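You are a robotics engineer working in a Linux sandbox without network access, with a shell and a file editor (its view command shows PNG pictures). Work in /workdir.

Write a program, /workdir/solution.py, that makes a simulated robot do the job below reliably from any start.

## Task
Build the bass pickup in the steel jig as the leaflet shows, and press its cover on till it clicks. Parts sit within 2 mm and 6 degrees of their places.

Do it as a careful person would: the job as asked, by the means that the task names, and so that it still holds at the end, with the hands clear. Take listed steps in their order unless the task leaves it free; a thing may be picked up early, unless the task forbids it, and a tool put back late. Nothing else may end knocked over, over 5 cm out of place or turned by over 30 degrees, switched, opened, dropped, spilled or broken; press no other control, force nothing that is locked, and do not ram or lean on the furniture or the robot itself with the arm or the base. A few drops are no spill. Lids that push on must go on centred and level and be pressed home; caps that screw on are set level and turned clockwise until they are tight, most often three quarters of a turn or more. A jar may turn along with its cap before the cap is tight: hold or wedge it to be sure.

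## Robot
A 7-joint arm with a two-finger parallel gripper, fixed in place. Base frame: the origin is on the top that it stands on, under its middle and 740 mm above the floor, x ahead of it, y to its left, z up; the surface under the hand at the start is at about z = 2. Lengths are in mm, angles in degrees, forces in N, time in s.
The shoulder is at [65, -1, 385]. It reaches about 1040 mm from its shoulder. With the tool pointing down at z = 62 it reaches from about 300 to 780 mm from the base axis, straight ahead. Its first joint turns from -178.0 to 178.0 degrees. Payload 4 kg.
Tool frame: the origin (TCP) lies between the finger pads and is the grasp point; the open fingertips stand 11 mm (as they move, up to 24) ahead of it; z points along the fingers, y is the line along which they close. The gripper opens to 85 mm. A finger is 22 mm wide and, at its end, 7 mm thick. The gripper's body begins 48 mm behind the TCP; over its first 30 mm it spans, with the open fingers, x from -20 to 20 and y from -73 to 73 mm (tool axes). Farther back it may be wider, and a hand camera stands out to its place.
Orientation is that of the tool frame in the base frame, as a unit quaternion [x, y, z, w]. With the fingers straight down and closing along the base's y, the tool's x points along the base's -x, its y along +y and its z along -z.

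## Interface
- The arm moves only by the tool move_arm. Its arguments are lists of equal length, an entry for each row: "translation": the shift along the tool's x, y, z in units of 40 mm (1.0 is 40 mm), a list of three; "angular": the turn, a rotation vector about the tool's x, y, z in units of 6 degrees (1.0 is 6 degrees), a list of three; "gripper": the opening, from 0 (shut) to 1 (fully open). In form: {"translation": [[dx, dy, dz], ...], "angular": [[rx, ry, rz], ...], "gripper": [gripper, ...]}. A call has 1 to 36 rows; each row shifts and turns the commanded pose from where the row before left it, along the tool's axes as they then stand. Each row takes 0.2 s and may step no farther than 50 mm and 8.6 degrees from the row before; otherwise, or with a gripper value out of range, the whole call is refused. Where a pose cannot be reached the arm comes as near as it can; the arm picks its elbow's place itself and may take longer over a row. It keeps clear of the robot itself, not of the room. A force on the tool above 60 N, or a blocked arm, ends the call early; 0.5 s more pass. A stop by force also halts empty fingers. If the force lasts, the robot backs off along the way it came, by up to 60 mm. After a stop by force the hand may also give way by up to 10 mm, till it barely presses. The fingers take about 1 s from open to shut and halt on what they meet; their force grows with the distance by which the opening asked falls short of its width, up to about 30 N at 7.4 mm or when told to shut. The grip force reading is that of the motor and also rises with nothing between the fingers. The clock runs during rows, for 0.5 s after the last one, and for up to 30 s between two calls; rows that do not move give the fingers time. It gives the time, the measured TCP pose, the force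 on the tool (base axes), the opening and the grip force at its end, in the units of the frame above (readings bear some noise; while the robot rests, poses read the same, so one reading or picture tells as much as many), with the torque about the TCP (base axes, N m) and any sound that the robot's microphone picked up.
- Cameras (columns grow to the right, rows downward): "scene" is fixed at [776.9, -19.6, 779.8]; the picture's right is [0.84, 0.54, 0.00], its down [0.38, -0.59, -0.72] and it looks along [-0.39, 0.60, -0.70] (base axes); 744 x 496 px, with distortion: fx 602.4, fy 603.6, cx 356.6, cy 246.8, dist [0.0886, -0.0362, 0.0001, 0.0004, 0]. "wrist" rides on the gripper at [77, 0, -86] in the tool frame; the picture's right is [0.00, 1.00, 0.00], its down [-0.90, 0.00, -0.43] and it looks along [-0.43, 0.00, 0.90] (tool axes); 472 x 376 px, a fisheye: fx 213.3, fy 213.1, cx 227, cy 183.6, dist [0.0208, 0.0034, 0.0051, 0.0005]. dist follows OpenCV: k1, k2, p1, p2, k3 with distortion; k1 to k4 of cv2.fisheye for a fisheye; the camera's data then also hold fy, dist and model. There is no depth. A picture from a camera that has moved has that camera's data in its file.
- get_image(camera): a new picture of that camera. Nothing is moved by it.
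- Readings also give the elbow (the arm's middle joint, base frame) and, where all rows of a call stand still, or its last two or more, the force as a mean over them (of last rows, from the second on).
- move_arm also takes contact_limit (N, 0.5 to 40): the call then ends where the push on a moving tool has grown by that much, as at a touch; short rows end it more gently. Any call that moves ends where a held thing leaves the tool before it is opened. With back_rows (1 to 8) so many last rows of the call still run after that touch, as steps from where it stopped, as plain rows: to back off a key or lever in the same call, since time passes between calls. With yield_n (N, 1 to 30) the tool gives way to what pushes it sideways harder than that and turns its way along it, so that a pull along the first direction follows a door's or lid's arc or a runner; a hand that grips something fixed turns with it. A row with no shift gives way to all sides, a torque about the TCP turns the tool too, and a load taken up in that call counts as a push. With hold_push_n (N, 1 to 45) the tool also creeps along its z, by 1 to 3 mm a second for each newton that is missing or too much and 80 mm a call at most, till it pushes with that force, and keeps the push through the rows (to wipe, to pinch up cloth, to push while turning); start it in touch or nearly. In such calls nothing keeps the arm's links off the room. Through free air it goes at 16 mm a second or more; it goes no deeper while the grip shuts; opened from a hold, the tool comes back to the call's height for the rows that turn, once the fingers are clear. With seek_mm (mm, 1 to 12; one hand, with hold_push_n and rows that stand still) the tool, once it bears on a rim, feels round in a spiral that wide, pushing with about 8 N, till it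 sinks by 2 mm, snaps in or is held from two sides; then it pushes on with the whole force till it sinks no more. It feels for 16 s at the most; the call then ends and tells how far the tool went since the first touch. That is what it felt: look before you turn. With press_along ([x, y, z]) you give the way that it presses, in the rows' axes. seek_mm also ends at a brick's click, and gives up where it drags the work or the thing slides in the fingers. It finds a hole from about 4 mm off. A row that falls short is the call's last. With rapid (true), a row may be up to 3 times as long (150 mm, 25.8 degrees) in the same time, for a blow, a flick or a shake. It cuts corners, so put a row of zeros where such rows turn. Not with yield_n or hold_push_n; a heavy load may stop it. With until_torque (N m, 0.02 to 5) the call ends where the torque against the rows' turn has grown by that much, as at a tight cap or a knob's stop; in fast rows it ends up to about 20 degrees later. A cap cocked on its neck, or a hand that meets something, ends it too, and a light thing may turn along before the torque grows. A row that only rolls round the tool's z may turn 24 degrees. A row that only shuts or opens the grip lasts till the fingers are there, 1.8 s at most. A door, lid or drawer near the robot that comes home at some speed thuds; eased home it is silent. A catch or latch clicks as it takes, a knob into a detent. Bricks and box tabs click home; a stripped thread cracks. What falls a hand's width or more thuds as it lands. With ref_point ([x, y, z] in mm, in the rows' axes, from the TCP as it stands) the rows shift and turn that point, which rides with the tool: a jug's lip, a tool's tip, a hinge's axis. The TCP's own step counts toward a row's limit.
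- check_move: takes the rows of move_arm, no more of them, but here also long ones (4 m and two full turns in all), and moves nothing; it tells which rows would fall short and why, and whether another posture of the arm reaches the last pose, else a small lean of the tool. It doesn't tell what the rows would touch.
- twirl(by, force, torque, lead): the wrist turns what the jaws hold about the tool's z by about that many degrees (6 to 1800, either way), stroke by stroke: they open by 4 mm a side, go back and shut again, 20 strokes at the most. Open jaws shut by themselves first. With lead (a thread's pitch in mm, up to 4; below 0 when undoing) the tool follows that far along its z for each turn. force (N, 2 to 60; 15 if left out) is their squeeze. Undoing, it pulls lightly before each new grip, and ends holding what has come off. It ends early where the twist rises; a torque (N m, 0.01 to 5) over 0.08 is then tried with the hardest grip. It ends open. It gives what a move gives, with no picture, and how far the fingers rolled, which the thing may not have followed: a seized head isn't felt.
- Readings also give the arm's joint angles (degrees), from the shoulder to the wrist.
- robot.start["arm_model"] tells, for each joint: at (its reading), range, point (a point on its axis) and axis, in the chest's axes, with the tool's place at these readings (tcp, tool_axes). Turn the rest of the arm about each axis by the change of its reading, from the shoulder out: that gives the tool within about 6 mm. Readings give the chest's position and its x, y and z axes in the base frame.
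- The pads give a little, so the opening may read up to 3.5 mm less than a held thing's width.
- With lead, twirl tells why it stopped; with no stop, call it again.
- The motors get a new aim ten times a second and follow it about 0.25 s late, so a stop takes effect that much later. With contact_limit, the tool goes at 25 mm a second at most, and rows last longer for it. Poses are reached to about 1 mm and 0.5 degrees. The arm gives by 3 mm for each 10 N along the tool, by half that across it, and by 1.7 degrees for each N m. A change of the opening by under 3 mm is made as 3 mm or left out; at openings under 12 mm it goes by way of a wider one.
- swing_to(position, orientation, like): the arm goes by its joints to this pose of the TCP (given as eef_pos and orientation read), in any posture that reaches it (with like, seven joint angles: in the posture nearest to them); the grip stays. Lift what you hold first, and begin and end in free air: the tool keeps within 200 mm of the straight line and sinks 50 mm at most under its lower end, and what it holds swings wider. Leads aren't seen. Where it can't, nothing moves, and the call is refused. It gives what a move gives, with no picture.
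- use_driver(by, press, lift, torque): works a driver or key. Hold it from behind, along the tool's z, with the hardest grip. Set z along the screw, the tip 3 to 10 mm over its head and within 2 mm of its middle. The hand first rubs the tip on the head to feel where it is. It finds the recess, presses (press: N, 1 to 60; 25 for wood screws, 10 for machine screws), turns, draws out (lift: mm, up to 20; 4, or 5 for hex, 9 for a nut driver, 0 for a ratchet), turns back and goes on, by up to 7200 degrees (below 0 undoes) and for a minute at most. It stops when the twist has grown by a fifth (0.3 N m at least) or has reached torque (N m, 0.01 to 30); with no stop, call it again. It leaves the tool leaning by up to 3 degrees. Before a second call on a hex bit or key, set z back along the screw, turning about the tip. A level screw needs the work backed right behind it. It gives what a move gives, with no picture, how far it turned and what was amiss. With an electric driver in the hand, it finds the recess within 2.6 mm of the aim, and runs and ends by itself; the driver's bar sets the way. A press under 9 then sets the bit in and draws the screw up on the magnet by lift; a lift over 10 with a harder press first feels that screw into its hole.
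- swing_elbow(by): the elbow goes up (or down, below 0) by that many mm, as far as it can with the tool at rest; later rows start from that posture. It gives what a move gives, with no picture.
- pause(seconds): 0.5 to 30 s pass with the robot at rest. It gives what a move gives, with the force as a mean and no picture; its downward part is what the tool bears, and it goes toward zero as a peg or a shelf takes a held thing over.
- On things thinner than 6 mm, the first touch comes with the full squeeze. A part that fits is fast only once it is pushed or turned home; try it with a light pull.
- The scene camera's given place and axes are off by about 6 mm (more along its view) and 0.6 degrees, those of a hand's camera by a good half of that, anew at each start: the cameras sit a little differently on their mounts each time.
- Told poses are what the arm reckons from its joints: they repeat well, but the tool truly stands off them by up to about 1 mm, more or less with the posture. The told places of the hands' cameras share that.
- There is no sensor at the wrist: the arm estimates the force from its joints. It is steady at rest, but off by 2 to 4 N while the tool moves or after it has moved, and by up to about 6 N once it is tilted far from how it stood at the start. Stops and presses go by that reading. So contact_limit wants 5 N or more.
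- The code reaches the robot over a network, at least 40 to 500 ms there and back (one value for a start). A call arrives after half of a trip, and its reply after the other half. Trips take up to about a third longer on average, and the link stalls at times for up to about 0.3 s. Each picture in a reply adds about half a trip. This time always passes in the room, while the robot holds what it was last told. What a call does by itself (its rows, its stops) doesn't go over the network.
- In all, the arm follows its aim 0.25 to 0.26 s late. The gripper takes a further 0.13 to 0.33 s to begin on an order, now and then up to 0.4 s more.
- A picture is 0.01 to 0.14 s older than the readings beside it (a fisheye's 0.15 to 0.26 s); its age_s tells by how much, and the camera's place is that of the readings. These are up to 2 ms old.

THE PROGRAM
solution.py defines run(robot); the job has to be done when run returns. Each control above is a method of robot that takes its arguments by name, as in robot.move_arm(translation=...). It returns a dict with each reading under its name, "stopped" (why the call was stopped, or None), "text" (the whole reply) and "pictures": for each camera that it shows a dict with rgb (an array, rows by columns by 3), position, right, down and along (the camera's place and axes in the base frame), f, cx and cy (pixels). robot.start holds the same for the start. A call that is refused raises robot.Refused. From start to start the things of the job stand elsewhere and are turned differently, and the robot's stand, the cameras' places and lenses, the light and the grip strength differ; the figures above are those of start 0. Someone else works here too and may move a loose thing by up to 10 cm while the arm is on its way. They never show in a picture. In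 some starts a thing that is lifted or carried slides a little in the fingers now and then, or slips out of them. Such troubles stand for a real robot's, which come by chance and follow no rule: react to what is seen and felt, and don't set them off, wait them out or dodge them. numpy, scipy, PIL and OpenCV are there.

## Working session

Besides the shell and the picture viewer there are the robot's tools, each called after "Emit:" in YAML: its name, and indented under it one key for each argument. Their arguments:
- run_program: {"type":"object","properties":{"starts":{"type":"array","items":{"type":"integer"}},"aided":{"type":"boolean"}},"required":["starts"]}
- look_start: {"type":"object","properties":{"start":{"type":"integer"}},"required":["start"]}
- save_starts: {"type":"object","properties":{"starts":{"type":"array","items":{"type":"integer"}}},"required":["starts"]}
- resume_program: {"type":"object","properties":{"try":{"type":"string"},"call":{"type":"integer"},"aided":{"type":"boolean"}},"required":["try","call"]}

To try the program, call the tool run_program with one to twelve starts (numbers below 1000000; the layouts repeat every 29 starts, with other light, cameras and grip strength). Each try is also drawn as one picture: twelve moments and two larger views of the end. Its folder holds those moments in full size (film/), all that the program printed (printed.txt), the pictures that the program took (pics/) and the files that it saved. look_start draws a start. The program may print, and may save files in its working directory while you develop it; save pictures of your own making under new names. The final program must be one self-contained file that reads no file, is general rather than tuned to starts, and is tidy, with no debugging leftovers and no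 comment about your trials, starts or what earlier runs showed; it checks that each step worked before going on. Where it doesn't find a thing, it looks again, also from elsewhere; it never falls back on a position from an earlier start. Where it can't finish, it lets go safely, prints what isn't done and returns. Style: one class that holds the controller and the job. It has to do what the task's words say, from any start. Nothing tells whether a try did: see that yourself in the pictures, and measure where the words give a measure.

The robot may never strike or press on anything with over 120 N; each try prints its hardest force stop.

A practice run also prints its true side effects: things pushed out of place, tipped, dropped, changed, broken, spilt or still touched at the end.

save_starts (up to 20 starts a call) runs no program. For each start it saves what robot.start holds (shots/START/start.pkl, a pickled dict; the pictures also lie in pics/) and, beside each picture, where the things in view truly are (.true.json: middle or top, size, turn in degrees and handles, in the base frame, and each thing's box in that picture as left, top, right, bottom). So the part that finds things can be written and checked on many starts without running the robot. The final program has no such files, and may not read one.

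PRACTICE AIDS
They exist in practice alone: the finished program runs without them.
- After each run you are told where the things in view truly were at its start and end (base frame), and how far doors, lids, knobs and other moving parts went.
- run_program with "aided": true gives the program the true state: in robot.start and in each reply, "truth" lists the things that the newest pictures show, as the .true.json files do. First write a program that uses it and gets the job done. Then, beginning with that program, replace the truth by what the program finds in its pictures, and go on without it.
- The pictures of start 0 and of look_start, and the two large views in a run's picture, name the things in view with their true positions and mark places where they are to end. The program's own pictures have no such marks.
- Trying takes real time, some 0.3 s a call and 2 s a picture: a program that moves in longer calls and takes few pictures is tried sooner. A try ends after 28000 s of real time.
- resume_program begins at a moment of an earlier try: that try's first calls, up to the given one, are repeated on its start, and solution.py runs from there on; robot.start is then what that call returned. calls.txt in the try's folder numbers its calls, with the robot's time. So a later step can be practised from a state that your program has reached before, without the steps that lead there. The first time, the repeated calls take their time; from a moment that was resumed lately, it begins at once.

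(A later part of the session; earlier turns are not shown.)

```bash
cd /workdir; cat src/j_job.py
```

```text
# ---------------------------------------------------------------- the job

def step(seats, base, entry, slide):
    """A leaflet step: the seats in the jig's frame, the part they lie on, how high over its seat
    a part first meets the others, and how far it may slide home by itself."""
    return SimpleNamespace(seats=np.array(seats), base=base, entry=entry, slide=slide)


STEPS = {
    "magnet": step([shift(z=9)], "jig", 6, 2.5),
    "plate": step([shift(z=13.25)], "jig", 8, 1.5),
    "coil": step([shift(0, y, 21) for y in (-ROW_Y, ROW_Y)], "plate", 13, 7),
    "pole": step([shift(x, y, 22) for x, y in BORES], "coil", 15.5, 11),
    "cover": step([shift(z=22.5)], "plate", 17, 1.5),
}
TOUCH = 7.0
LOOSE_HEIGHT = 22.0
LET_GO = 5.5
PRESS_OPENING = 74.0
FELT_HOME = 1.8
MOST_ROUNDS, MOST_SETBACKS = 60, 12


class PickupBuilder:
    """Moves the arm, keeps a picture of the work, and builds the pickup part by part.

    Whatever goes otherwise than planned raises InterruptedError, upon which the work is surveyed anew.
    """

    def __init__(self, robot):
        self.robot, self.reading, self.opening = robot, robot.start, FULL_OPENING
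        model = robot.start["arm_model"]
        joints = np.array([*model["point"], model["tcp"]])
        self.shoulder = np.r_[joints[0, :2], joints[1, 2]] + robot.start["chest position"]
        self.links = np.linalg.norm(np.diff(joints[[1, 3, 5, 7]], axis=0), axis=1)
        self.aim = self.tool
        self.mount = self.board = self.area = self.suspects = self.jig = self.held = None
        self.loose, self.built, self.missed, self.touches = [], alone("jig"), [], []
        self.sounds, self.zigzag = "", -1

    # ------------------------------------------------------------ the arm

    @property
    def tool(self):
        return frame(Rotation.from_quat(self.reading["orientation"]).as_matrix(), self.reading["eef_pos"])

    def wrist(self, tools):
        return tools[..., :3, 3] - self.links[2] * tools[..., :3, 2] - self.shoulder

    def strain(self, tools):
        """How awkward tool poses are for the arm with its elbow up; infinite where it can't take them."""
        wrist, (upper, fore, _) = self.wrist(tools), self.links
        stretch = np.linalg.norm(wrist, axis=-1)
        elbow = np.arccos(np.clip((stretch ** 2 - upper ** 2 - fore ** 2) / (2 * upper * fore), -1, 1))
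        pitch = np.arccos(wrist[:, 2] / stretch) - np.arctan2(fore * np.sin(elbow), upper + fore * np.cos(elbow)) + elbow
        hand = inverse(turn("z", heading(wrist)) @ turn("y", np.degrees(pitch))) @ tools
        swivel, bend = np.abs(heading(hand[:, :, 2])), np.degrees(np.arccos(np.clip(hand[:, 2, 2], -1, 1)))
        roll = np.abs(heading(hand[:, 2] * [1, -1, 1, 1]))
        facing = np.abs(wrap(heading(tools[:, :, 0]) - heading(tools[:, :, 3])))
        cost = (0.03 * roll + 0.3 * np.maximum(roll - 90, 0) + 0.5 * np.maximum(stretch - 700, 0)
                + np.maximum(28 - bend, 0) + 0.3 * np.maximum(swivel - 80, 0))
        fine = (stretch > 270) & (stretch < 719) & (bend > 12) & (bend < 110) & (swivel < 130) & (roll < 150) & (facing < 150)
        return np.where(fine, cost, np.inf)

    def within_reach(self, tools):
        """The poses, drawn in toward the arm as far as they are out of its reach."""
        wrist = self.wrist(tools)
        excess = np.linalg.norm(wrist, axis=-1, keepdims=True) - 721
        return moved(tools, -unit(wrist * [1, 1, 0]) * np.maximum(excess, 0))

    def move(self, poses, opening=None, **options):
        """Runs a row to each pose, with one opening or one for each. False if a touch ended it.

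        The arm lands a little off the pose it was told, each time otherwise, so the rows start from
        that commanded pose, which the readings correct only by a share.
        """
        openings = np.broadcast_to(np.minimum(self.opening if opening is None else opening, FULL_OPENING), len(poses))
        self.opening = openings[-1]
        for first in range(0, len(poses), 36):
            stops = np.array([self.aim, *poses[first:first + 36]])
            rows = np.array([untwist(inverse(a) @ b) for a, b in zip(stops, stops[1:])])
            self.reading = self.robot.move_arm(
                translation=(rows[:, :3] / 40).tolist(), angular=(rows[:, 3:] / 6).tolist(),
                gripper=(openings[first:first + 36] / FULL_OPENING).tolist(), **options)
            self.sounds += self.reading.get("heard", "")
            miss, stopped = untwist(inverse(stops[-1]) @ self.tool), self.reading["stopped"]
            dbg('  move', len(rows), stops[-1][:3, 3], miss, np.int32(self.reading['joint angles']), self.reading['clock'], self.reading['grip_width'], self.reading['wrist_force'], self.reading.get('heard',''), (stopped or '')[:60], [l for l in self.reading['text'].split('\n') if l.split(':')[0] not in self.reading and not l.startswith('joints allow')] or '')
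            if "out of reach" in self.reading["text"]:
                stopped = "a pose was out of reach"
            if not stopped:
                free = np.linalg.norm(self.reading["wrist_force"]) < 7
                self.aim = stops[-1] @ twist(0.3 * free * miss)
            elif "as was asked" in stopped:
                way = unit(stops[-1, :3, 3] - stops[(len(stops) - 1) // 2, :3, 3])
                self.aim = moved(stops[-1], way * (way @ (self.tool - stops[-1])[:3, 3]))
                return False
            else:
                self.aim = self.tool
                if self.held or "left the tool" not in stopped:
                    raise InterruptedError(stopped)
                return self.glide(poses[-1], 8)
        return True

    def glide(self, target, step=15.0, **options):
        return self.move(line(self.aim, target, step, angle=min(2 * step, 6)), **options)

    def creep(self, near, target, force=TOUCH, **options):
        """Goes to the nearer pose, then slowly on to the target. False if a touch of that force ended it."""
        return self.move([*line(self.aim, near, 5, angle=4), *line(near, target, 1.3)], contact_limit=force, **options)

    def rise(self, height):
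        self.glide(self.within_reach(moved(self.aim, height * UP)), height / 4)

    def grip(self, opening):
        self.move([self.aim], opening)
        return self.reading["grip_width"]

    def lift_elbow(self):
        """Turning the hand makes the elbow sink sideways; this raises it again."""
        if abs(self.reading["joint angles"][2]) > 35:
            self.reading = self.robot.swing_elbow(by=250)
            self.aim = self.tool
            dbg('  elbow', np.int32(self.reading['joint angles']), self.reading['clock'], self.reading['stopped'])

    def probe(self):
        """The points of the hand and its load that must stay clear of things."""
        points = hand_points(self.reading["grip_width"])
        if self.held:
            points = np.vstack([points, carry(self.held.hold, ROUGH_SKINS[self.held.look])])
        return points

    def travel(self, target, opening=None):
        """Up, across and down to a pose, no higher than the hand and its load need to be."""
        start, roll = self.aim, self.reading["joint angles"][6]
        across = line(start, target, 32, roll=roll)
        rise = 0.0
        if self.suspects is not None:
            points = np.vstack([self.probe(), hand_points(opening or self.opening)])
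            heights = np.maximum(cv2.dilate(self.heights()[1], np.ones((7, 7))), self.board[2, 3] + LOOSE_HEIGHT)
            rise = np.clip(10 - clearance(self.area, heights, line(start, target, 6, 3, roll), points).min(), 0, 130)
        path = across
        if rise > 2:
            up, over = line(start, moved(start, rise * UP), 25), moved(across, rise * UP)
            path = np.concatenate([up, up[-1:], over, over[-1:], line(over[-1], target, 25)])
        if opening is not None and len(path) < (wait := int(abs(opening - self.reading["grip_width"]) / 15) + 2):
            path = np.concatenate([path, [target] * (wait - len(path))])
        self.move(self.within_reach(path), opening)
        self.lift_elbow()

    # ------------------------------------------------------------ seeing

    def look(self):
        """A wrist picture, taken once the arm has come to rest."""
        self.reading = self.robot.pause(seconds=0.5)
        view = make_view(self.robot.get_image(camera="wrist")["pictures"]["wrist"], self.reading)
        view.mount = MOUNT if self.mount is None else self.mount
        if self.held:
            view.held = [(view.tool @ self.held.hold, SHAPES[self.held.look].blocks)]
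        return view

    def viewpoint(self, camera, bearing):
        """The tool pose that puts the camera at a place, leaning no more than the arm's reach asks."""
        tools = hand_down(bearing) @ turn("y", np.arange(0, 41, 5))
        tools[:, :3, 3] = camera - tools[:, :3, :3] @ MOUNT[:3, 3]
        return self.within_reach(tools[np.argmin(np.maximum(np.linalg.norm(self.wrist(tools), axis=1), 715))])

    def bodies(self, without=None):
        """All that stands on the table as (look, pose)."""
        stack = [] if self.jig is None else [(kind, self.jig @ seat) for kind, seat in self.built]
        return stack + [(part.look, part.pose) for part in self.loose if part is not without]

    def heights(self, without=None):
        """Two height maps: of what is known to be there, and of that with what is suspected."""
        ground = cv2.dilate(ground_height(self.board, self.area.points), np.ones((2, 2)))
        firm = np.maximum(ground, body_heights(self.area, self.bodies(without)))
        return firm, np.maximum(firm, self.suspects)

    def seek_board(self):
        """Finds the board in the first pictures, or else in new ones with the arm swung aside."""
        self.board = find_board(self.robot.start["pictures"].values())
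        for swing in (35, -70, -35, 70):
            if self.board is None:
                self.glide(turn("z", swing) @ self.aim, 30)
                self.board = find_board([self.robot.get_image(camera=name)["pictures"][name] for name in ("scene", "wrist")])
        if self.board is None:
            raise InterruptedError("the board was not found")

    def survey(self):
        """Flies over the board, each time on the other zigzag, and finds the jig and the loose parts."""
        views, self.zigzag = [], -self.zigzag
        for along, across, opening in zip(range(-190, 211, 80), (-65, 65) * 3, (85, 60, 30, 55, 30, 60)):
            place = carry(self.board, [along, self.zigzag * across, 254])
            self.travel(self.viewpoint(place, heading(self.board[:, 0])), None if self.held else opening)
            views.append(self.look())
        if self.mount is None:
            self.mount = calibrate(views)
        for view in views:
            view.mount, view.colours = self.mount, colours(view)
        self.board, _ = fit(alone("board"), self.board, views, (15, 15, 2, 0.01, 0.01, 3), (16, 12, 8, 5, 3, 2))
        self.area = chart(self.board, 380, 320, 2)
        if self.jig is not None and not self.measure_jig(views):
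            self.jig = None
        wanted = {kind: len(self.empty_seats(kind)) - bool(self.held and self.held.kind == kind) for kind in STEPS}
        found = find_parts(views, self.board, self.area, {"jig": self.jig is None, **wanted}, self.jig)
        jigs, self.loose = ([part for part in found if (part.kind == "jig") == wish] for wish in (True, False))
        self.jig = jigs[0].pose if jigs else self.jig
        self.suspects = suspected_heights(views, self.board, self.area, self.bodies())
        self.loose = [part for part in self.loose if part.kind != "pole" or self.suspects[cells(self.area, part.pose[:3, 3])] < 60]
        dbg('survey', ' '.join('%s %d,%d,%d t%d %.2f;' % (p.look, *p.pose[:3, 3], tilt(p.pose), p.merit) for p in found))
        if self.jig is None:
            raise InterruptedError("the jig was not found")
        if jigs:
            self.inspect_jig()

    def circle_jig(self, sides):
        """Close views of the jig from these sides, which count from the way to it from the arm's base."""
        views = []
        for bearing in heading(self.jig[:, 3]) + np.array(sides):
            offset = carry(turn("z", bearing), [45, 0, 150 if len(self.built) == 1 and not self.held else 180])
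            self.travel(self.viewpoint(self.jig[:3, 3] + offset, bearing), None if self.held else FULL_OPENING)
            views.append(self.look())
        return views

    def inspect_jig(self):
        """Measures a newly found jig closely; what is built in it tells which way round it lies."""
        views = self.circle_jig((-50, 50))
        self.jig, score = max((fit(self.built, self.jig @ turn("z", way), views, (2, 2, 2, 3, 3, 2)) for way in (0, 180)),
                              key=lambda found: found[1])
        dbg(' inspected', round(score, 2), self.jig[:3, 3], tilt(self.jig))
        if score < LOOKS["jig"].sure:
            self.jig = None
            raise InterruptedError("the jig is not where it was")

    def search_jig(self, kind):
        """Seeks a part that has fallen into its seat, onto the jig or against it. Gives it, or None."""
        views = self.circle_jig((-65, 0, 65))
        self.measure_jig(views)
        for view in views:
            view.colours = colours(view)
        area, stack = chart(shift(*self.jig[:2, 3]) @ turn("z", heading(self.jig[:, 0])), 130, 100, 1.5), [(other, self.jig @ seat) for other, seat in self.built]
        floor = cv2.morphologyEx(body_heights(area, stack), cv2.MORPH_OPEN, np.ones((7, 7)))
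        floor, taken = np.maximum(floor, ground_height(self.board, area.points)), np.zeros(floor.shape, bool)
        known = [pose for look, pose in self.bodies() if look.endswith(kind)]
        for look, pose in self.bodies():
            taken |= look.endswith(kind) and footprint(area, look, pose, 2)
        seats = [self.jig @ seat for seat in self.empty_seats(kind)]
        found = candidates(kind, 4, views, area, floor, taken, () if kind == "pole" else self.jig @ STEPS[kind].seats)
        for seat in seats:
            pose, score = fit(alone(kind), seat, views, (1, 1, 1, 1, 1, 1), (3, 2, 1.5))
            share = pole_colour(kind, pose, views, "steel") ** 2 if kind == "pole" else 1
            found.append(SimpleNamespace(kind=kind, look=kind, pose=pose, score=score, merit=0.8 * share * score))
        found = [part for part in found if all(np.linalg.norm((part.pose - pose)[:3, 3]) > 7 for pose in known)]
        dbg(' on jig', ' '.join('%s %s t%d s%.2f m%.2f;' % (p.look, (inverse(self.jig) @ p.pose)[:3, 3].round(), tilt(p.pose), p.score, p.merit) for p in sorted(found, key=lambda p: -p.merit)[:4]))
        return max((part for part in found if part.score > LOOKS[part.look].sure and part.merit > 0.2),
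                   key=lambda part: part.merit, default=None)

    def measure_jig(self, views):
        """Corrects the jig's place by the views. False if they don't show it there."""
        pose, score = fit(self.built, self.jig, views, (1, 1, 0.3, 0.1, 0.1, 1), (3, 2, 1.5, 1.5), views[0].held)
        dbg(' jig', round(score, 2), untwist(inverse(self.jig) @ pose))
        if score > 0.4:
            self.jig = pose
        return score > 0.4

    def measure_hold(self, view):
        """Measures how the held part sits in the fingers, which hide too much of a pole piece."""
        held = self.held
        if held.kind != "pole":
            members, middle = [(held.look, frame(held.hold[:3, :3]))], view.tool @ frame(place=held.hold[:3, 3])
            pose, score = locate(members, middle, view, (2, 0.6, 1.5, 3, 4, 2), (4, 1, 4, 6, 10, 3))
            dbg(' hold', round(score, 2), untwist(inverse(middle) @ pose))
            if score > 0.4:
                held.hold = inverse(view.tool) @ pose @ members[0][1]
                view.held = [(view.tool @ held.hold, SHAPES[held.look].blocks)]

    def sight(self, part):
        """Measures a loose part anew from close by."""
        view, sign = self.look(), LOOKS[part.look]
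        others = [(pose, SHAPES[look].blocks) for look, pose in self.bodies(part)]
        pose, score = locate(alone(part.look), part.pose, view, np.minimum(sign.spread, (2, 2, 1, 3, 3, 3)), sign.spread,
                             others, sign.sure + (0.07 if sign.height else 0.2))
        dbg(' sighted', part.look, round(score, 2), untwist(inverse(part.pose) @ pose))
        if part.kind == "pole":
            view.colours = colours(view)
            score *= pole_colour(part.look, pose, [view], "ground") < 0.6
        if score < sign.sure:
            raise InterruptedError(f"the {part.kind} is not where it was")
        part.pose = pose

    def empty_seats(self, kind):
        """The seats of a kind that are still free, in the jig's frame, each as the part under it truly lies."""
        plan, filled = STEPS[kind], [pose[:3, 3] for other, pose in self.built if other == kind]
        seats = [seat for seat in plan.seats if all(np.linalg.norm(seat[:3, 3] - place) > 5 for place in filled)]
        bases = [pose for other, pose in self.built if other == plan.base != "jig"]
        for index, seat in enumerate(seats if bases else []):
            under = [min(poses, key=lambda pose: abs(pose[1, 3] - seat[1, 3])) for poses in (bases, STEPS[plan.base].seats)]
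            seats[index] = under[0] @ inverse(under[1]) @ seat
        return seats

    # ------------------------------------------------------------ planning

    def placing_costs(self, tools, width, maps, most_drop):
        """For tool poses that hold a part at its goal: how much higher the hand must let go, and the cost."""
        firm, wary = maps
        points = hand_points(width + LET_GO)
        drops = np.maximum(0.8 - clearance(self.area, firm, tools, points), 0)
        intrusion = -clearance(self.area, wary, tools, points) - drops
        costs = self.strain(tools) + 1.5 * drops + np.where(intrusion > 0, 25 + 0.5 * intrusion, 0)
        return drops, np.where(drops <= most_drop, costs, np.inf)

    def plan_seating(self, kind, hold, width, maps):
        """The best way to put a held part in an empty seat: the cost, the seat, and the part's turn in it."""
        turns = turn("z", np.arange(0, 360, 15 if kind == "pole" else 180))
        seats = np.array(self.empty_seats(kind)[:1 if kind == "pole" else 2])
        tools = (self.jig @ seats[:, None] @ turns @ inverse(hold)).reshape(-1, 4, 4)
        costs = self.placing_costs(tools, width, maps, STEPS[kind].slide)[1]
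        costs += 0.2 * np.degrees(np.arccos(np.clip(-tools[:, 2, 2], -1, 1)))
        seat, way = divmod(costs.argmin(), len(turns))
        return costs.min(), seats[seat], turns[way]

    def plan_grasp(self, part, near=None):
        """The grasp that suits both where the part lies and where it goes next, unlike those that missed; or None."""
        (firm, wary), (best_bite, least_bite, margin), choices = self.heights(part), GRIPS[part.look], []
        for base, half, extra in grip_frames(part):
            tools, costs = grasp_choices(part.look, base, half)
            costs = costs + extra + self.strain(tools) + sum(30 * np.exp(-apart(tools, tool) / 15) for tool in self.missed)
            if near is not None:
                costs += 0.15 * apart(tools, near)
            keep = np.argsort(costs)[:min(np.isfinite(costs).sum(), 1500)]
            tools, costs, width = tools[keep], costs[keep], 2 * half[1]
            for slack, narrow in ((13, 0), (6, 8)) if len(keep) else ():
                opening = min(width + slack, FULL_OPENING)
                points, up = hand_points(width, opening), approach(tools)
                room = [clearance(self.area, heights, tools, points) for heights in (firm, wary)]
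                for rise in (np.maximum(margin - free, 0) / up[:, 2] for free in room):
                    raised = moved(tools, up * rise[:, None])
                    holds = inverse(raised) @ (face_up(part.pose) if part.look in STEPS else part.pose)
                    (depth, grip), intrusion = bite(raised, base, half), min(margin, 0) - 0.01 - room[1] - rise
                    total = costs + narrow + 2 * np.maximum(best_bite - depth, 0) + 4 * np.maximum(5 - grip, 0) ** 2
                    total += np.where(intrusion > 0, 25 + 0.5 * intrusion, 0)
                    if part.look == "lying pole" and width < 15:
                        total += self.righting_costs(holds)
                    total[depth < least_bite] = np.inf
                    choices += [SimpleNamespace(tool=raised[i], hold=holds[i], opening=opening, width=width, cost=total[i])
                                for i in np.argsort(total)[:40] if np.isfinite(total[i])]
        choices = sorted(choices, key=lambda grasp: grasp.cost)[:100]
        for grasp in choices if part.look in STEPS else ():
            grasp.cost += min(self.plan_seating(part.kind, grasp.hold, grasp.width, (firm, wary))[0], 45)
        return min(choices, key=lambda grasp: grasp.cost, default=None)

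    @staticmethod
    def righting_costs(holds):
        """How badly each grasp of a lying pole suits standing it up by leaning the hand the other way."""
        down = holds[:, :3, 0] * np.sign(holds[:, 2:3, 0])
        foot = np.sum(holds[:, :3, 3] * down, axis=1) + 10
        drop = np.maximum((down @ hand_points(9.5, 15).T).max(axis=1) + 0.8 - foot, 0)
        length = held_length(holds)
        return np.where((drop < 5) & (length >= 4), 2 * drop + 3 * np.maximum(8 - length, 0), np.inf)

    def plan_parking(self):
        """A tool pose that sets the held part on a free spot within easy reach, the drop, and how the part
        then looks: upright, unless it is a pole held by its ends. None if there is no such spot."""
        held, hold = self.held, self.held.hold
        look = held.look if held.look == "lying pole" and held.width > 15 else held.kind
        stances, half, height = turn("x", np.array([0])), SHAPES[look].half, SHAPES[look].half[2]
        if held.look == "lying coil":
            stances, height = turn("x", np.array([48, -48])), 12.5
        elif held.look != look:
            stances = turn("y", np.array([90 * np.sign(hold[2, 0])]))
        maps = self.heights()
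        spots = carry(self.board, grid(range(-210, 211, 15), range(-165, 166, 15), [0]))
        spots[:, 2] = ground_height(self.board, spots) + height
        radius = np.linalg.norm((spots - self.shoulder)[:, :2], axis=1)
        yaws = turn("z", heading(self.board[:, 0]) + np.arange(0, 360, 30))
        places = (frame(place=spots[(radius > 330) & (radius < 690)])[:, None] @ yaws).reshape(-1, 4, 4)
        patch = grid(*(np.linspace(-h - 22, h + 22, int(h / 2) + 12) for h in half[:2]), [-height])
        bumps = maps[1][cells(self.area, carry(places, patch))] - places[:, 2:3, 3] + height
        beyond = np.max(np.abs(patch[:, :2]) - half[:2], axis=1)
        level = np.abs(bumps[:, beyond < 7]).max(axis=1) < 1
        crowding = np.repeat(np.max((np.abs(bumps[level]) > 1) * (26 - beyond), axis=1), len(stances))
        tools = (places[level, None] @ stances).reshape(-1, 4, 4) @ inverse(hold)
        usable = (tools[:, 2, 2] < -0.45) & np.isfinite(self.strain(tools))
        if not usable.any():
            return None
        tools = tools[usable]
        drops, costs = self.placing_costs(tools, held.width, maps, 5)
        costs += 0.7 * crowding[usable] + 0.04 * np.linalg.norm(tools[:, :3, 3] - self.tool[:3, 3], axis=1)
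        costs += 0.04 * np.abs(wrap(heading(tools[:, :, 0]) - heading(self.tool[:, 0])))
        best = costs.argmin()
        return (tools[best], drops[best], look) if np.isfinite(costs[best]) else None
```

```bash
cd /workdir; cat src/k_job.py; cat dev/hook.py dev/x_slip.py build.py
```

```text
    # ------------------------------------------------------------ handling

    def pick(self, part, grasp):
        """Takes a loose part and lifts it."""
        for _ in range(3):
            self.travel(moved(grasp.tool, 45 * approach(grasp.tool)), grasp.opening)
            self.sight(part)
            planned, grasp = grasp.tool, self.plan_grasp(part, grasp.tool)
            if grasp is None:
                raise InterruptedError(f"there is no room to grasp the {part.kind}")
            if apart(grasp.tool, planned) < 18:
                break
        else:
            raise InterruptedError(f"the {part.kind} could not be made out")
        dbg(' grasp', untwist(inverse(part.pose @ turn('x', 180)) @ grasp.tool), grasp.opening, round(grasp.cost))
        up = approach(grasp.tool)
        self.glide(moved(grasp.tool, (GRIPS[part.look][0] + 8) * up), 10, opening=grasp.opening)
        self.glide(grasp.tool, 2.5, contact_limit=TOUCH)
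        if (self.tool - grasp.tool)[:3, 3] @ up > 2 or not -4.5 < self.grip(0) - grasp.width < 2.5:
            self.missed.append(grasp.tool)
            self.release(grasp.opening)
            raise InterruptedError(f"the fingers missed the {part.kind}")
        off = untwist(inverse(grasp.tool) @ self.tool)
        self.loose = [other for other in self.loose if other is not part]
        self.held = SimpleNamespace(kind=part.kind, look=part.look, hold=shift(-off[0], 0, -off[2]) @ grasp.hold, width=grasp.width)
        self.rise(25)
        if not self.holding():
            self.missed.append(grasp.tool)
            raise InterruptedError(f"the {part.kind} slipped")

    def holding(self):
        return self.reading["grip_width"] > self.held.width - 5

    def release(self, opening, height=40):
        self.grip(opening)
        self.held = None
        self.glide(self.within_reach(moved(self.aim, height * approach(self.aim))), 8)

    def park(self):
        """Sets the held part down where and how it can be taken better."""
        plan = self.plan_parking()
        if plan is None:
            raise InterruptedError(f"there is no room to set the {self.held.kind} down")
        tool, drop, look = plan
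        dbg(' park', tool[:3, 3], lean_and_bearing(tool), drop)
        self.travel(moved(tool, (drop + 20) * UP))
        self.glide(moved(tool, (drop or -1) * UP), 1.5, contact_limit=TOUCH)
        held, pose = self.held, self.tool @ self.held.hold
        self.release(held.width + LET_GO)
        pose = turn("z", heading(pose[:, 0]))
        pose[:3, 3] = (tool @ held.hold)[:3, 3]
        pose[2, 3] = ground_height(self.board, pose[:3, 3]) + SHAPES[look].half[2]
        self.loose.insert(0, SimpleNamespace(kind=held.kind, look=look, pose=pose))

    def lower(self, seat, way):
        """Lowers the held part into a seat, trying around it where it catches. False if it won't go in."""
        held, plan = self.held, STEPS[self.held.kind]

        def goal(height, aside=(0, 0)):
            return self.jig @ seat @ shift(*aside, height) @ way @ inverse(held.hold)

        self.travel(goal(plan.entry + 9))
        for aside in ((0, 0), (0, 0), (1, 0), (-1, 0), (0, 1), (0, -1)):
            for _ in range(3):
                view = self.look()
                self.measure_hold(view)
                if not self.measure_jig([view]):
                    raise InterruptedError("the jig is not where it was")
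                if apart(self.aim, goal(plan.entry + 9)) < 4:
                    break
                self.glide(goal(plan.entry + 9), 5)
            drop = self.placing_costs(goal(0)[None], held.width, self.heights(), np.inf)[0][0]
            if drop > plan.slide + 2:
                return False
            self.creep(goal(plan.entry + 3, aside), goal(drop - 1.6, aside))
            if held.kind != "pole":
                self.measure_hold(self.look())
            if not self.holding():
                raise InterruptedError(f"the {held.kind} slipped")
            lying = inverse(self.jig @ seat) @ self.tool @ held.hold
            gap = carry(lying, grid((-1, 1), [0], [0]) * SHAPES[held.kind].half)[:, 2].max()
            dbg(' seat', held.kind, 'drop', round(drop, 1), 'gap', round(gap, 1), untwist(lying @ inverse(way)))
            if gap < max(drop, 2) + 2 and np.abs(lying[:2, 3]).max() < 2.2:
                return True
            self.glide(goal(plan.entry + 9), 5)
        return False

    def pressing(self, kind, seat):
        """The opening and the easiest tool pose with which the fingertips stand squarely on a seated part."""
        opening, bearings = (PRESS_OPENING, (90, -90)) if kind == "cover" else (0, range(0, 360, 15))
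        top = self.jig @ seat @ shift(z=SHAPES[kind].half[2])
        tools = top @ turn("z", np.array(bearings)) @ turn("x", 180) @ shift(z=-fingertip(opening))
        return tools[np.argmin(np.minimum(self.strain(tools), 500) + 0.1 * apart(tools, self.aim))], opening

    def withdraw_to(self, tool, opening):
        """Draws the open fingers off what they have set down, and brings them over to a pose at a new opening."""
        clear = self.within_reach(moved(self.aim, 26 * approach(self.aim)))
        away, over = line(self.aim, clear, 8), line(clear, tool, 12, roll=self.reading["joint angles"][6])
        wait = [tool] * max(int(abs(opening - self.opening) / 15) + 1 - len(over), 0)
        self.move([*away, *over, *wait], [self.opening] * len(away) + [opening] * (len(over) + len(wait)))

    def feel_home(self, tool):
        """Pushes lightly with the shut fingers on a part's top, and tells how much higher it is than it should be."""
        self.creep(tool @ shift(z=-3.5), tool @ shift(z=6))
        height = -(inverse(tool) @ self.tool)[2, 3]
        error = height - np.median([-0.5, *self.touches])
        dbg(' felt', round(height, 1), round(error, 1))
        if abs(error) < FELT_HOME:
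            self.touches.append(height)
        return error

    def press_cover(self, tool):
        """Presses on both ends of the cover till it clicks. False if it doesn't."""
        for force in (28, 34, 40):
            self.creep(tool @ shift(z=-4), tool @ shift(z=26), force)
            self.glide(tool @ shift(z=-6), 5)
            if "snap" in self.sounds:
                return True
        return False

    def push_home(self, part):
        """Pushes a part home if it lies in an empty seat. If it is then felt to be home it is built, else it is loose."""
        seat = min(self.empty_seats(part.kind), key=lambda seat: np.linalg.norm((self.jig @ seat - part.pose)[:3, 3]))
        ways = face_up(inverse(self.jig) @ part.pose) @ turn("z", np.arange(0, 360, 2 if part.kind == "pole" else 180))
        lying = ways[apart(ways, seat).argmin()]
        off = np.abs(untwist(inverse(seat) @ lying))
        if part.look == part.kind and np.all(off < (2.5, 2.5, 4, 5, 5, 4)):
            tool, opening = self.pressing(part.kind, seat)
            if apart(self.aim, tool @ shift(z=-18)) > 8:
                self.travel(tool @ shift(z=-18), opening)
            error = (0 if self.press_cover(tool) else 2) if part.kind == "cover" else self.feel_home(tool)
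            if abs(error) < FELT_HOME:
                return self.built.append((part.kind, lying))
            if error < 0:
                raise InterruptedError(f"the {part.kind} is not in its seat")
            part.pose = self.jig @ lying @ shift(z=error)
        print(f"The {part.kind} lies amiss and is taken up again.")
        self.loose.insert(0, part)

    def install(self, seat):
        """Lets go of the lowered part, looks where it lies and pushes it home."""
        part, self.sounds = SimpleNamespace(kind=self.held.kind, look=self.held.kind, pose=self.jig @ seat), ""
        self.grip(self.held.width + LET_GO)
        self.held = None
        tool, opening = self.pressing(part.kind, seat)
        self.withdraw_to(tool @ shift(z=-18), opening)
        if part.kind != "pole":
            view = self.look()
            self.measure_jig([view])
            part.pose, score = fit(alone(part.kind), self.jig @ seat, [view], (1, 1, 0.3, 0.2, 0.2, 1), (5, 3, 2, 1.5, 1.5))
            dbg(' seated', round(score, 2), untwist(inverse(self.jig @ seat) @ part.pose))
            if score < LOOKS[part.kind].sure and (part := self.search_jig(part.kind)) is None:
                raise InterruptedError("a part is not in its seat")
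        self.push_home(part)

    def add_part(self, kind):
        """Brings one part of a kind a stage nearer to its seat."""
        if not self.held:
            parts = sorted((part for part in self.loose if part.kind == kind), key=lambda part: part.look != kind)
            choice = next(((part, grasp) for part in parts if (grasp := self.plan_grasp(part))), None)
            if choice is None:
                raise InterruptedError(f"there is no room to grasp the {kind}" if parts else f"no {kind} was found")
            self.pick(*choice)
        if self.held.look == kind:
            cost, seat, way = self.plan_seating(kind, self.held.hold, self.held.width, self.heights())
            if np.isfinite(cost) and self.lower(seat, way):
                return self.install(seat)
        self.park()

    def due(self):
        """The kinds of part that are still to be fitted, in the leaflet's order."""
        return [kind for kind in STEPS if self.empty_seats(kind)]

    def take_stock(self):
        """Finds out from the start, or after a setback, what is in the hand and what lies where."""
        if self.board is None:
            self.seek_board()
        else:
            self.rise(30)
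        if self.held and not self.holding():
            self.held = None
        self.survey()
        kind = self.due()[0]
        if sum(part.kind == kind for part in self.loose) < len(self.empty_seats(kind)) and not self.held:
            if part := self.search_jig(kind):
                self.push_home(part)

    def leave(self):
        """Sets down what is still held and takes the hand clear."""
        if self.held and self.holding():
            with contextlib.suppress(InterruptedError, self.robot.Refused):
                self.park()
        self.held = None
        with contextlib.suppress(InterruptedError, self.robot.Refused):
            self.rise(80)

    def build(self):
        setbacks, informed = 0, False
        for _ in range(MOST_ROUNDS):
            if not self.due() or setbacks > MOST_SETBACKS:
                break
            try:
                if informed:
                    dbg('STEP', self.due()[0], len(self.empty_seats(self.due()[0])), self.reading['clock'], self)
                    self.add_part(self.due()[0])
                else:
                    self.take_stock()
                    informed = True
            except (InterruptedError, self.robot.Refused) as trouble:
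                print(f"Setback: {trouble}.")
                dbg('SETBACK', trouble)
                setbacks, informed = setbacks + 1, False
        self.leave()
        missing = ", ".join(f"{len(self.empty_seats(kind))} x {kind}" for kind in self.due())
        print(f"Not fitted: {missing}." if missing else "The pickup is built and its cover has clicked.")


def run(robot):
    PickupBuilder(robot).build()
import pickle as _pickle, traceback as _tb, time as _time, glob as _glob
_calls=[0]
class _Tap:
    def __init__(s,robot):
        s._r=robot; s.Refused=robot.Refused; s.start=robot.start; s._f=open('tap.pkl','wb'); s._put('start',{},robot.start)
    def _put(s,name,kw,reply):
        if isinstance(reply,dict):
            reply=dict(reply)
            if reply.get('pictures'): reply['pictures']={k:{**p,'rgb':cv2.imencode('.png',p['rgb'])[1]} for k,p in reply['pictures'].items()}
        _pickle.dump((name,kw,reply),s._f); s._f.flush()
    def __getattr__(s,name):
        def call(**kw):
            _calls[0]+=1
            if _calls[0]>1000: raise KeyError('DEV CAP on calls')
            try: reply=getattr(s._r,name)(**kw)
            except s.Refused as e: s._put(name,kw,'REFUSED '+str(e)); raise
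            s._put(name,kw,reply); return reply
        return call
_run=run
_log=None
def dbg(*a):
    if isinstance(a[-1],PickupBuilder):
        st={k:v for k,v in a[-1].__dict__.items() if k not in('robot','area')}
        st['reading']={k:v for k,v in st['reading'].items() if k!='pictures'}; st['suspects']=st['suspects'].astype(np.float16)
        _pickle.dump(st,open('state_%d.pkl'%_calls[0],'wb')); a=a[:-1]
    print('%d'%_calls[0],*a,file=_log,flush=True)
def restored(robot,name,call):
    job=PickupBuilder(robot); job.__dict__.update(_pickle.load(open(_glob.glob(f'/workdir/runs/{name}*/state_{call}.pkl')[0],'rb')))
    job.area=chart(job.board,380,320,2); job.suspects=job.suspects.astype(np.float32); _calls[0]=call
    return job
def run(robot):
    global _log
    _log=open('dbg.txt','w'); np.set_printoptions(precision=2,suppress=True,linewidth=200)
    try: _run(_Tap(robot))
    except Exception: _tb.print_exc(limit=-3)
_move=PickupBuilder.move
_rng=[]
def _slip(self,poses,opening=None,**options):
    if not _rng: _rng.append(np.random.default_rng(int(abs(self.robot.start['eef_pos'][0])*1000+self.robot.start['pictures']['scene']['f']*100)+_SEED)); _rng.append(0)
    rng=_rng[0]
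    if self.held and opening is None and self.jig is not None and _rng[1]<_MOST:
        near=[i for i,p in enumerate(poses) if np.linalg.norm((p-self.jig)[:2,3])<_NEAR]
        if near and rng.random()<_P.get(self.held.kind,0):
            _rng[1]+=1; k=near[int(rng.random()**_EARLY*len(near))]; w=self.held.width
            rows=list(poses[:k+1])+list(poses[k+1:k+2])
            _move(self,rows,[0]*k+[w+3]*(len(rows)-k)); _move(self,[self.aim],w+4); _move(self,[self.aim@shift(z=-12)],w+4); 
            self.held,held=None,self.held; _move(self,[self.aim@shift(z=-25)],0); _move(self,[self.aim],0); self.held=held
            dbg('INJECTED',held.kind,(inverse(self.jig)@poses[k]@held.hold)[:3,3])
            raise InterruptedError('injected slip')
    return _move(self,poses,opening,**options)
PickupBuilder.move=_slip
import glob,sys,re
mode=sys.argv[1] if len(sys.argv)>1 else 'dev'
src=''.join(('\n' if open(f).read().startswith(' ') else '\n\n')+open(f).read() for f in sorted(glob.glob('/workdir/src/*.py'))).lstrip()
if mode=='final':
    src=''.join(l for l in src.splitlines(True) if not re.match(r'\s*dbg\(',l))
else:
    for extra in sys.argv[2:]: src+='\n\n'+open(extra).read()
    src+='\n\n'+open('/workdir/dev/hook.py').read()
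compile(src,'solution.py','exec')
open('/workdir/solution.py','w').write(src); print(mode,len(src.splitlines()),'lines')
```

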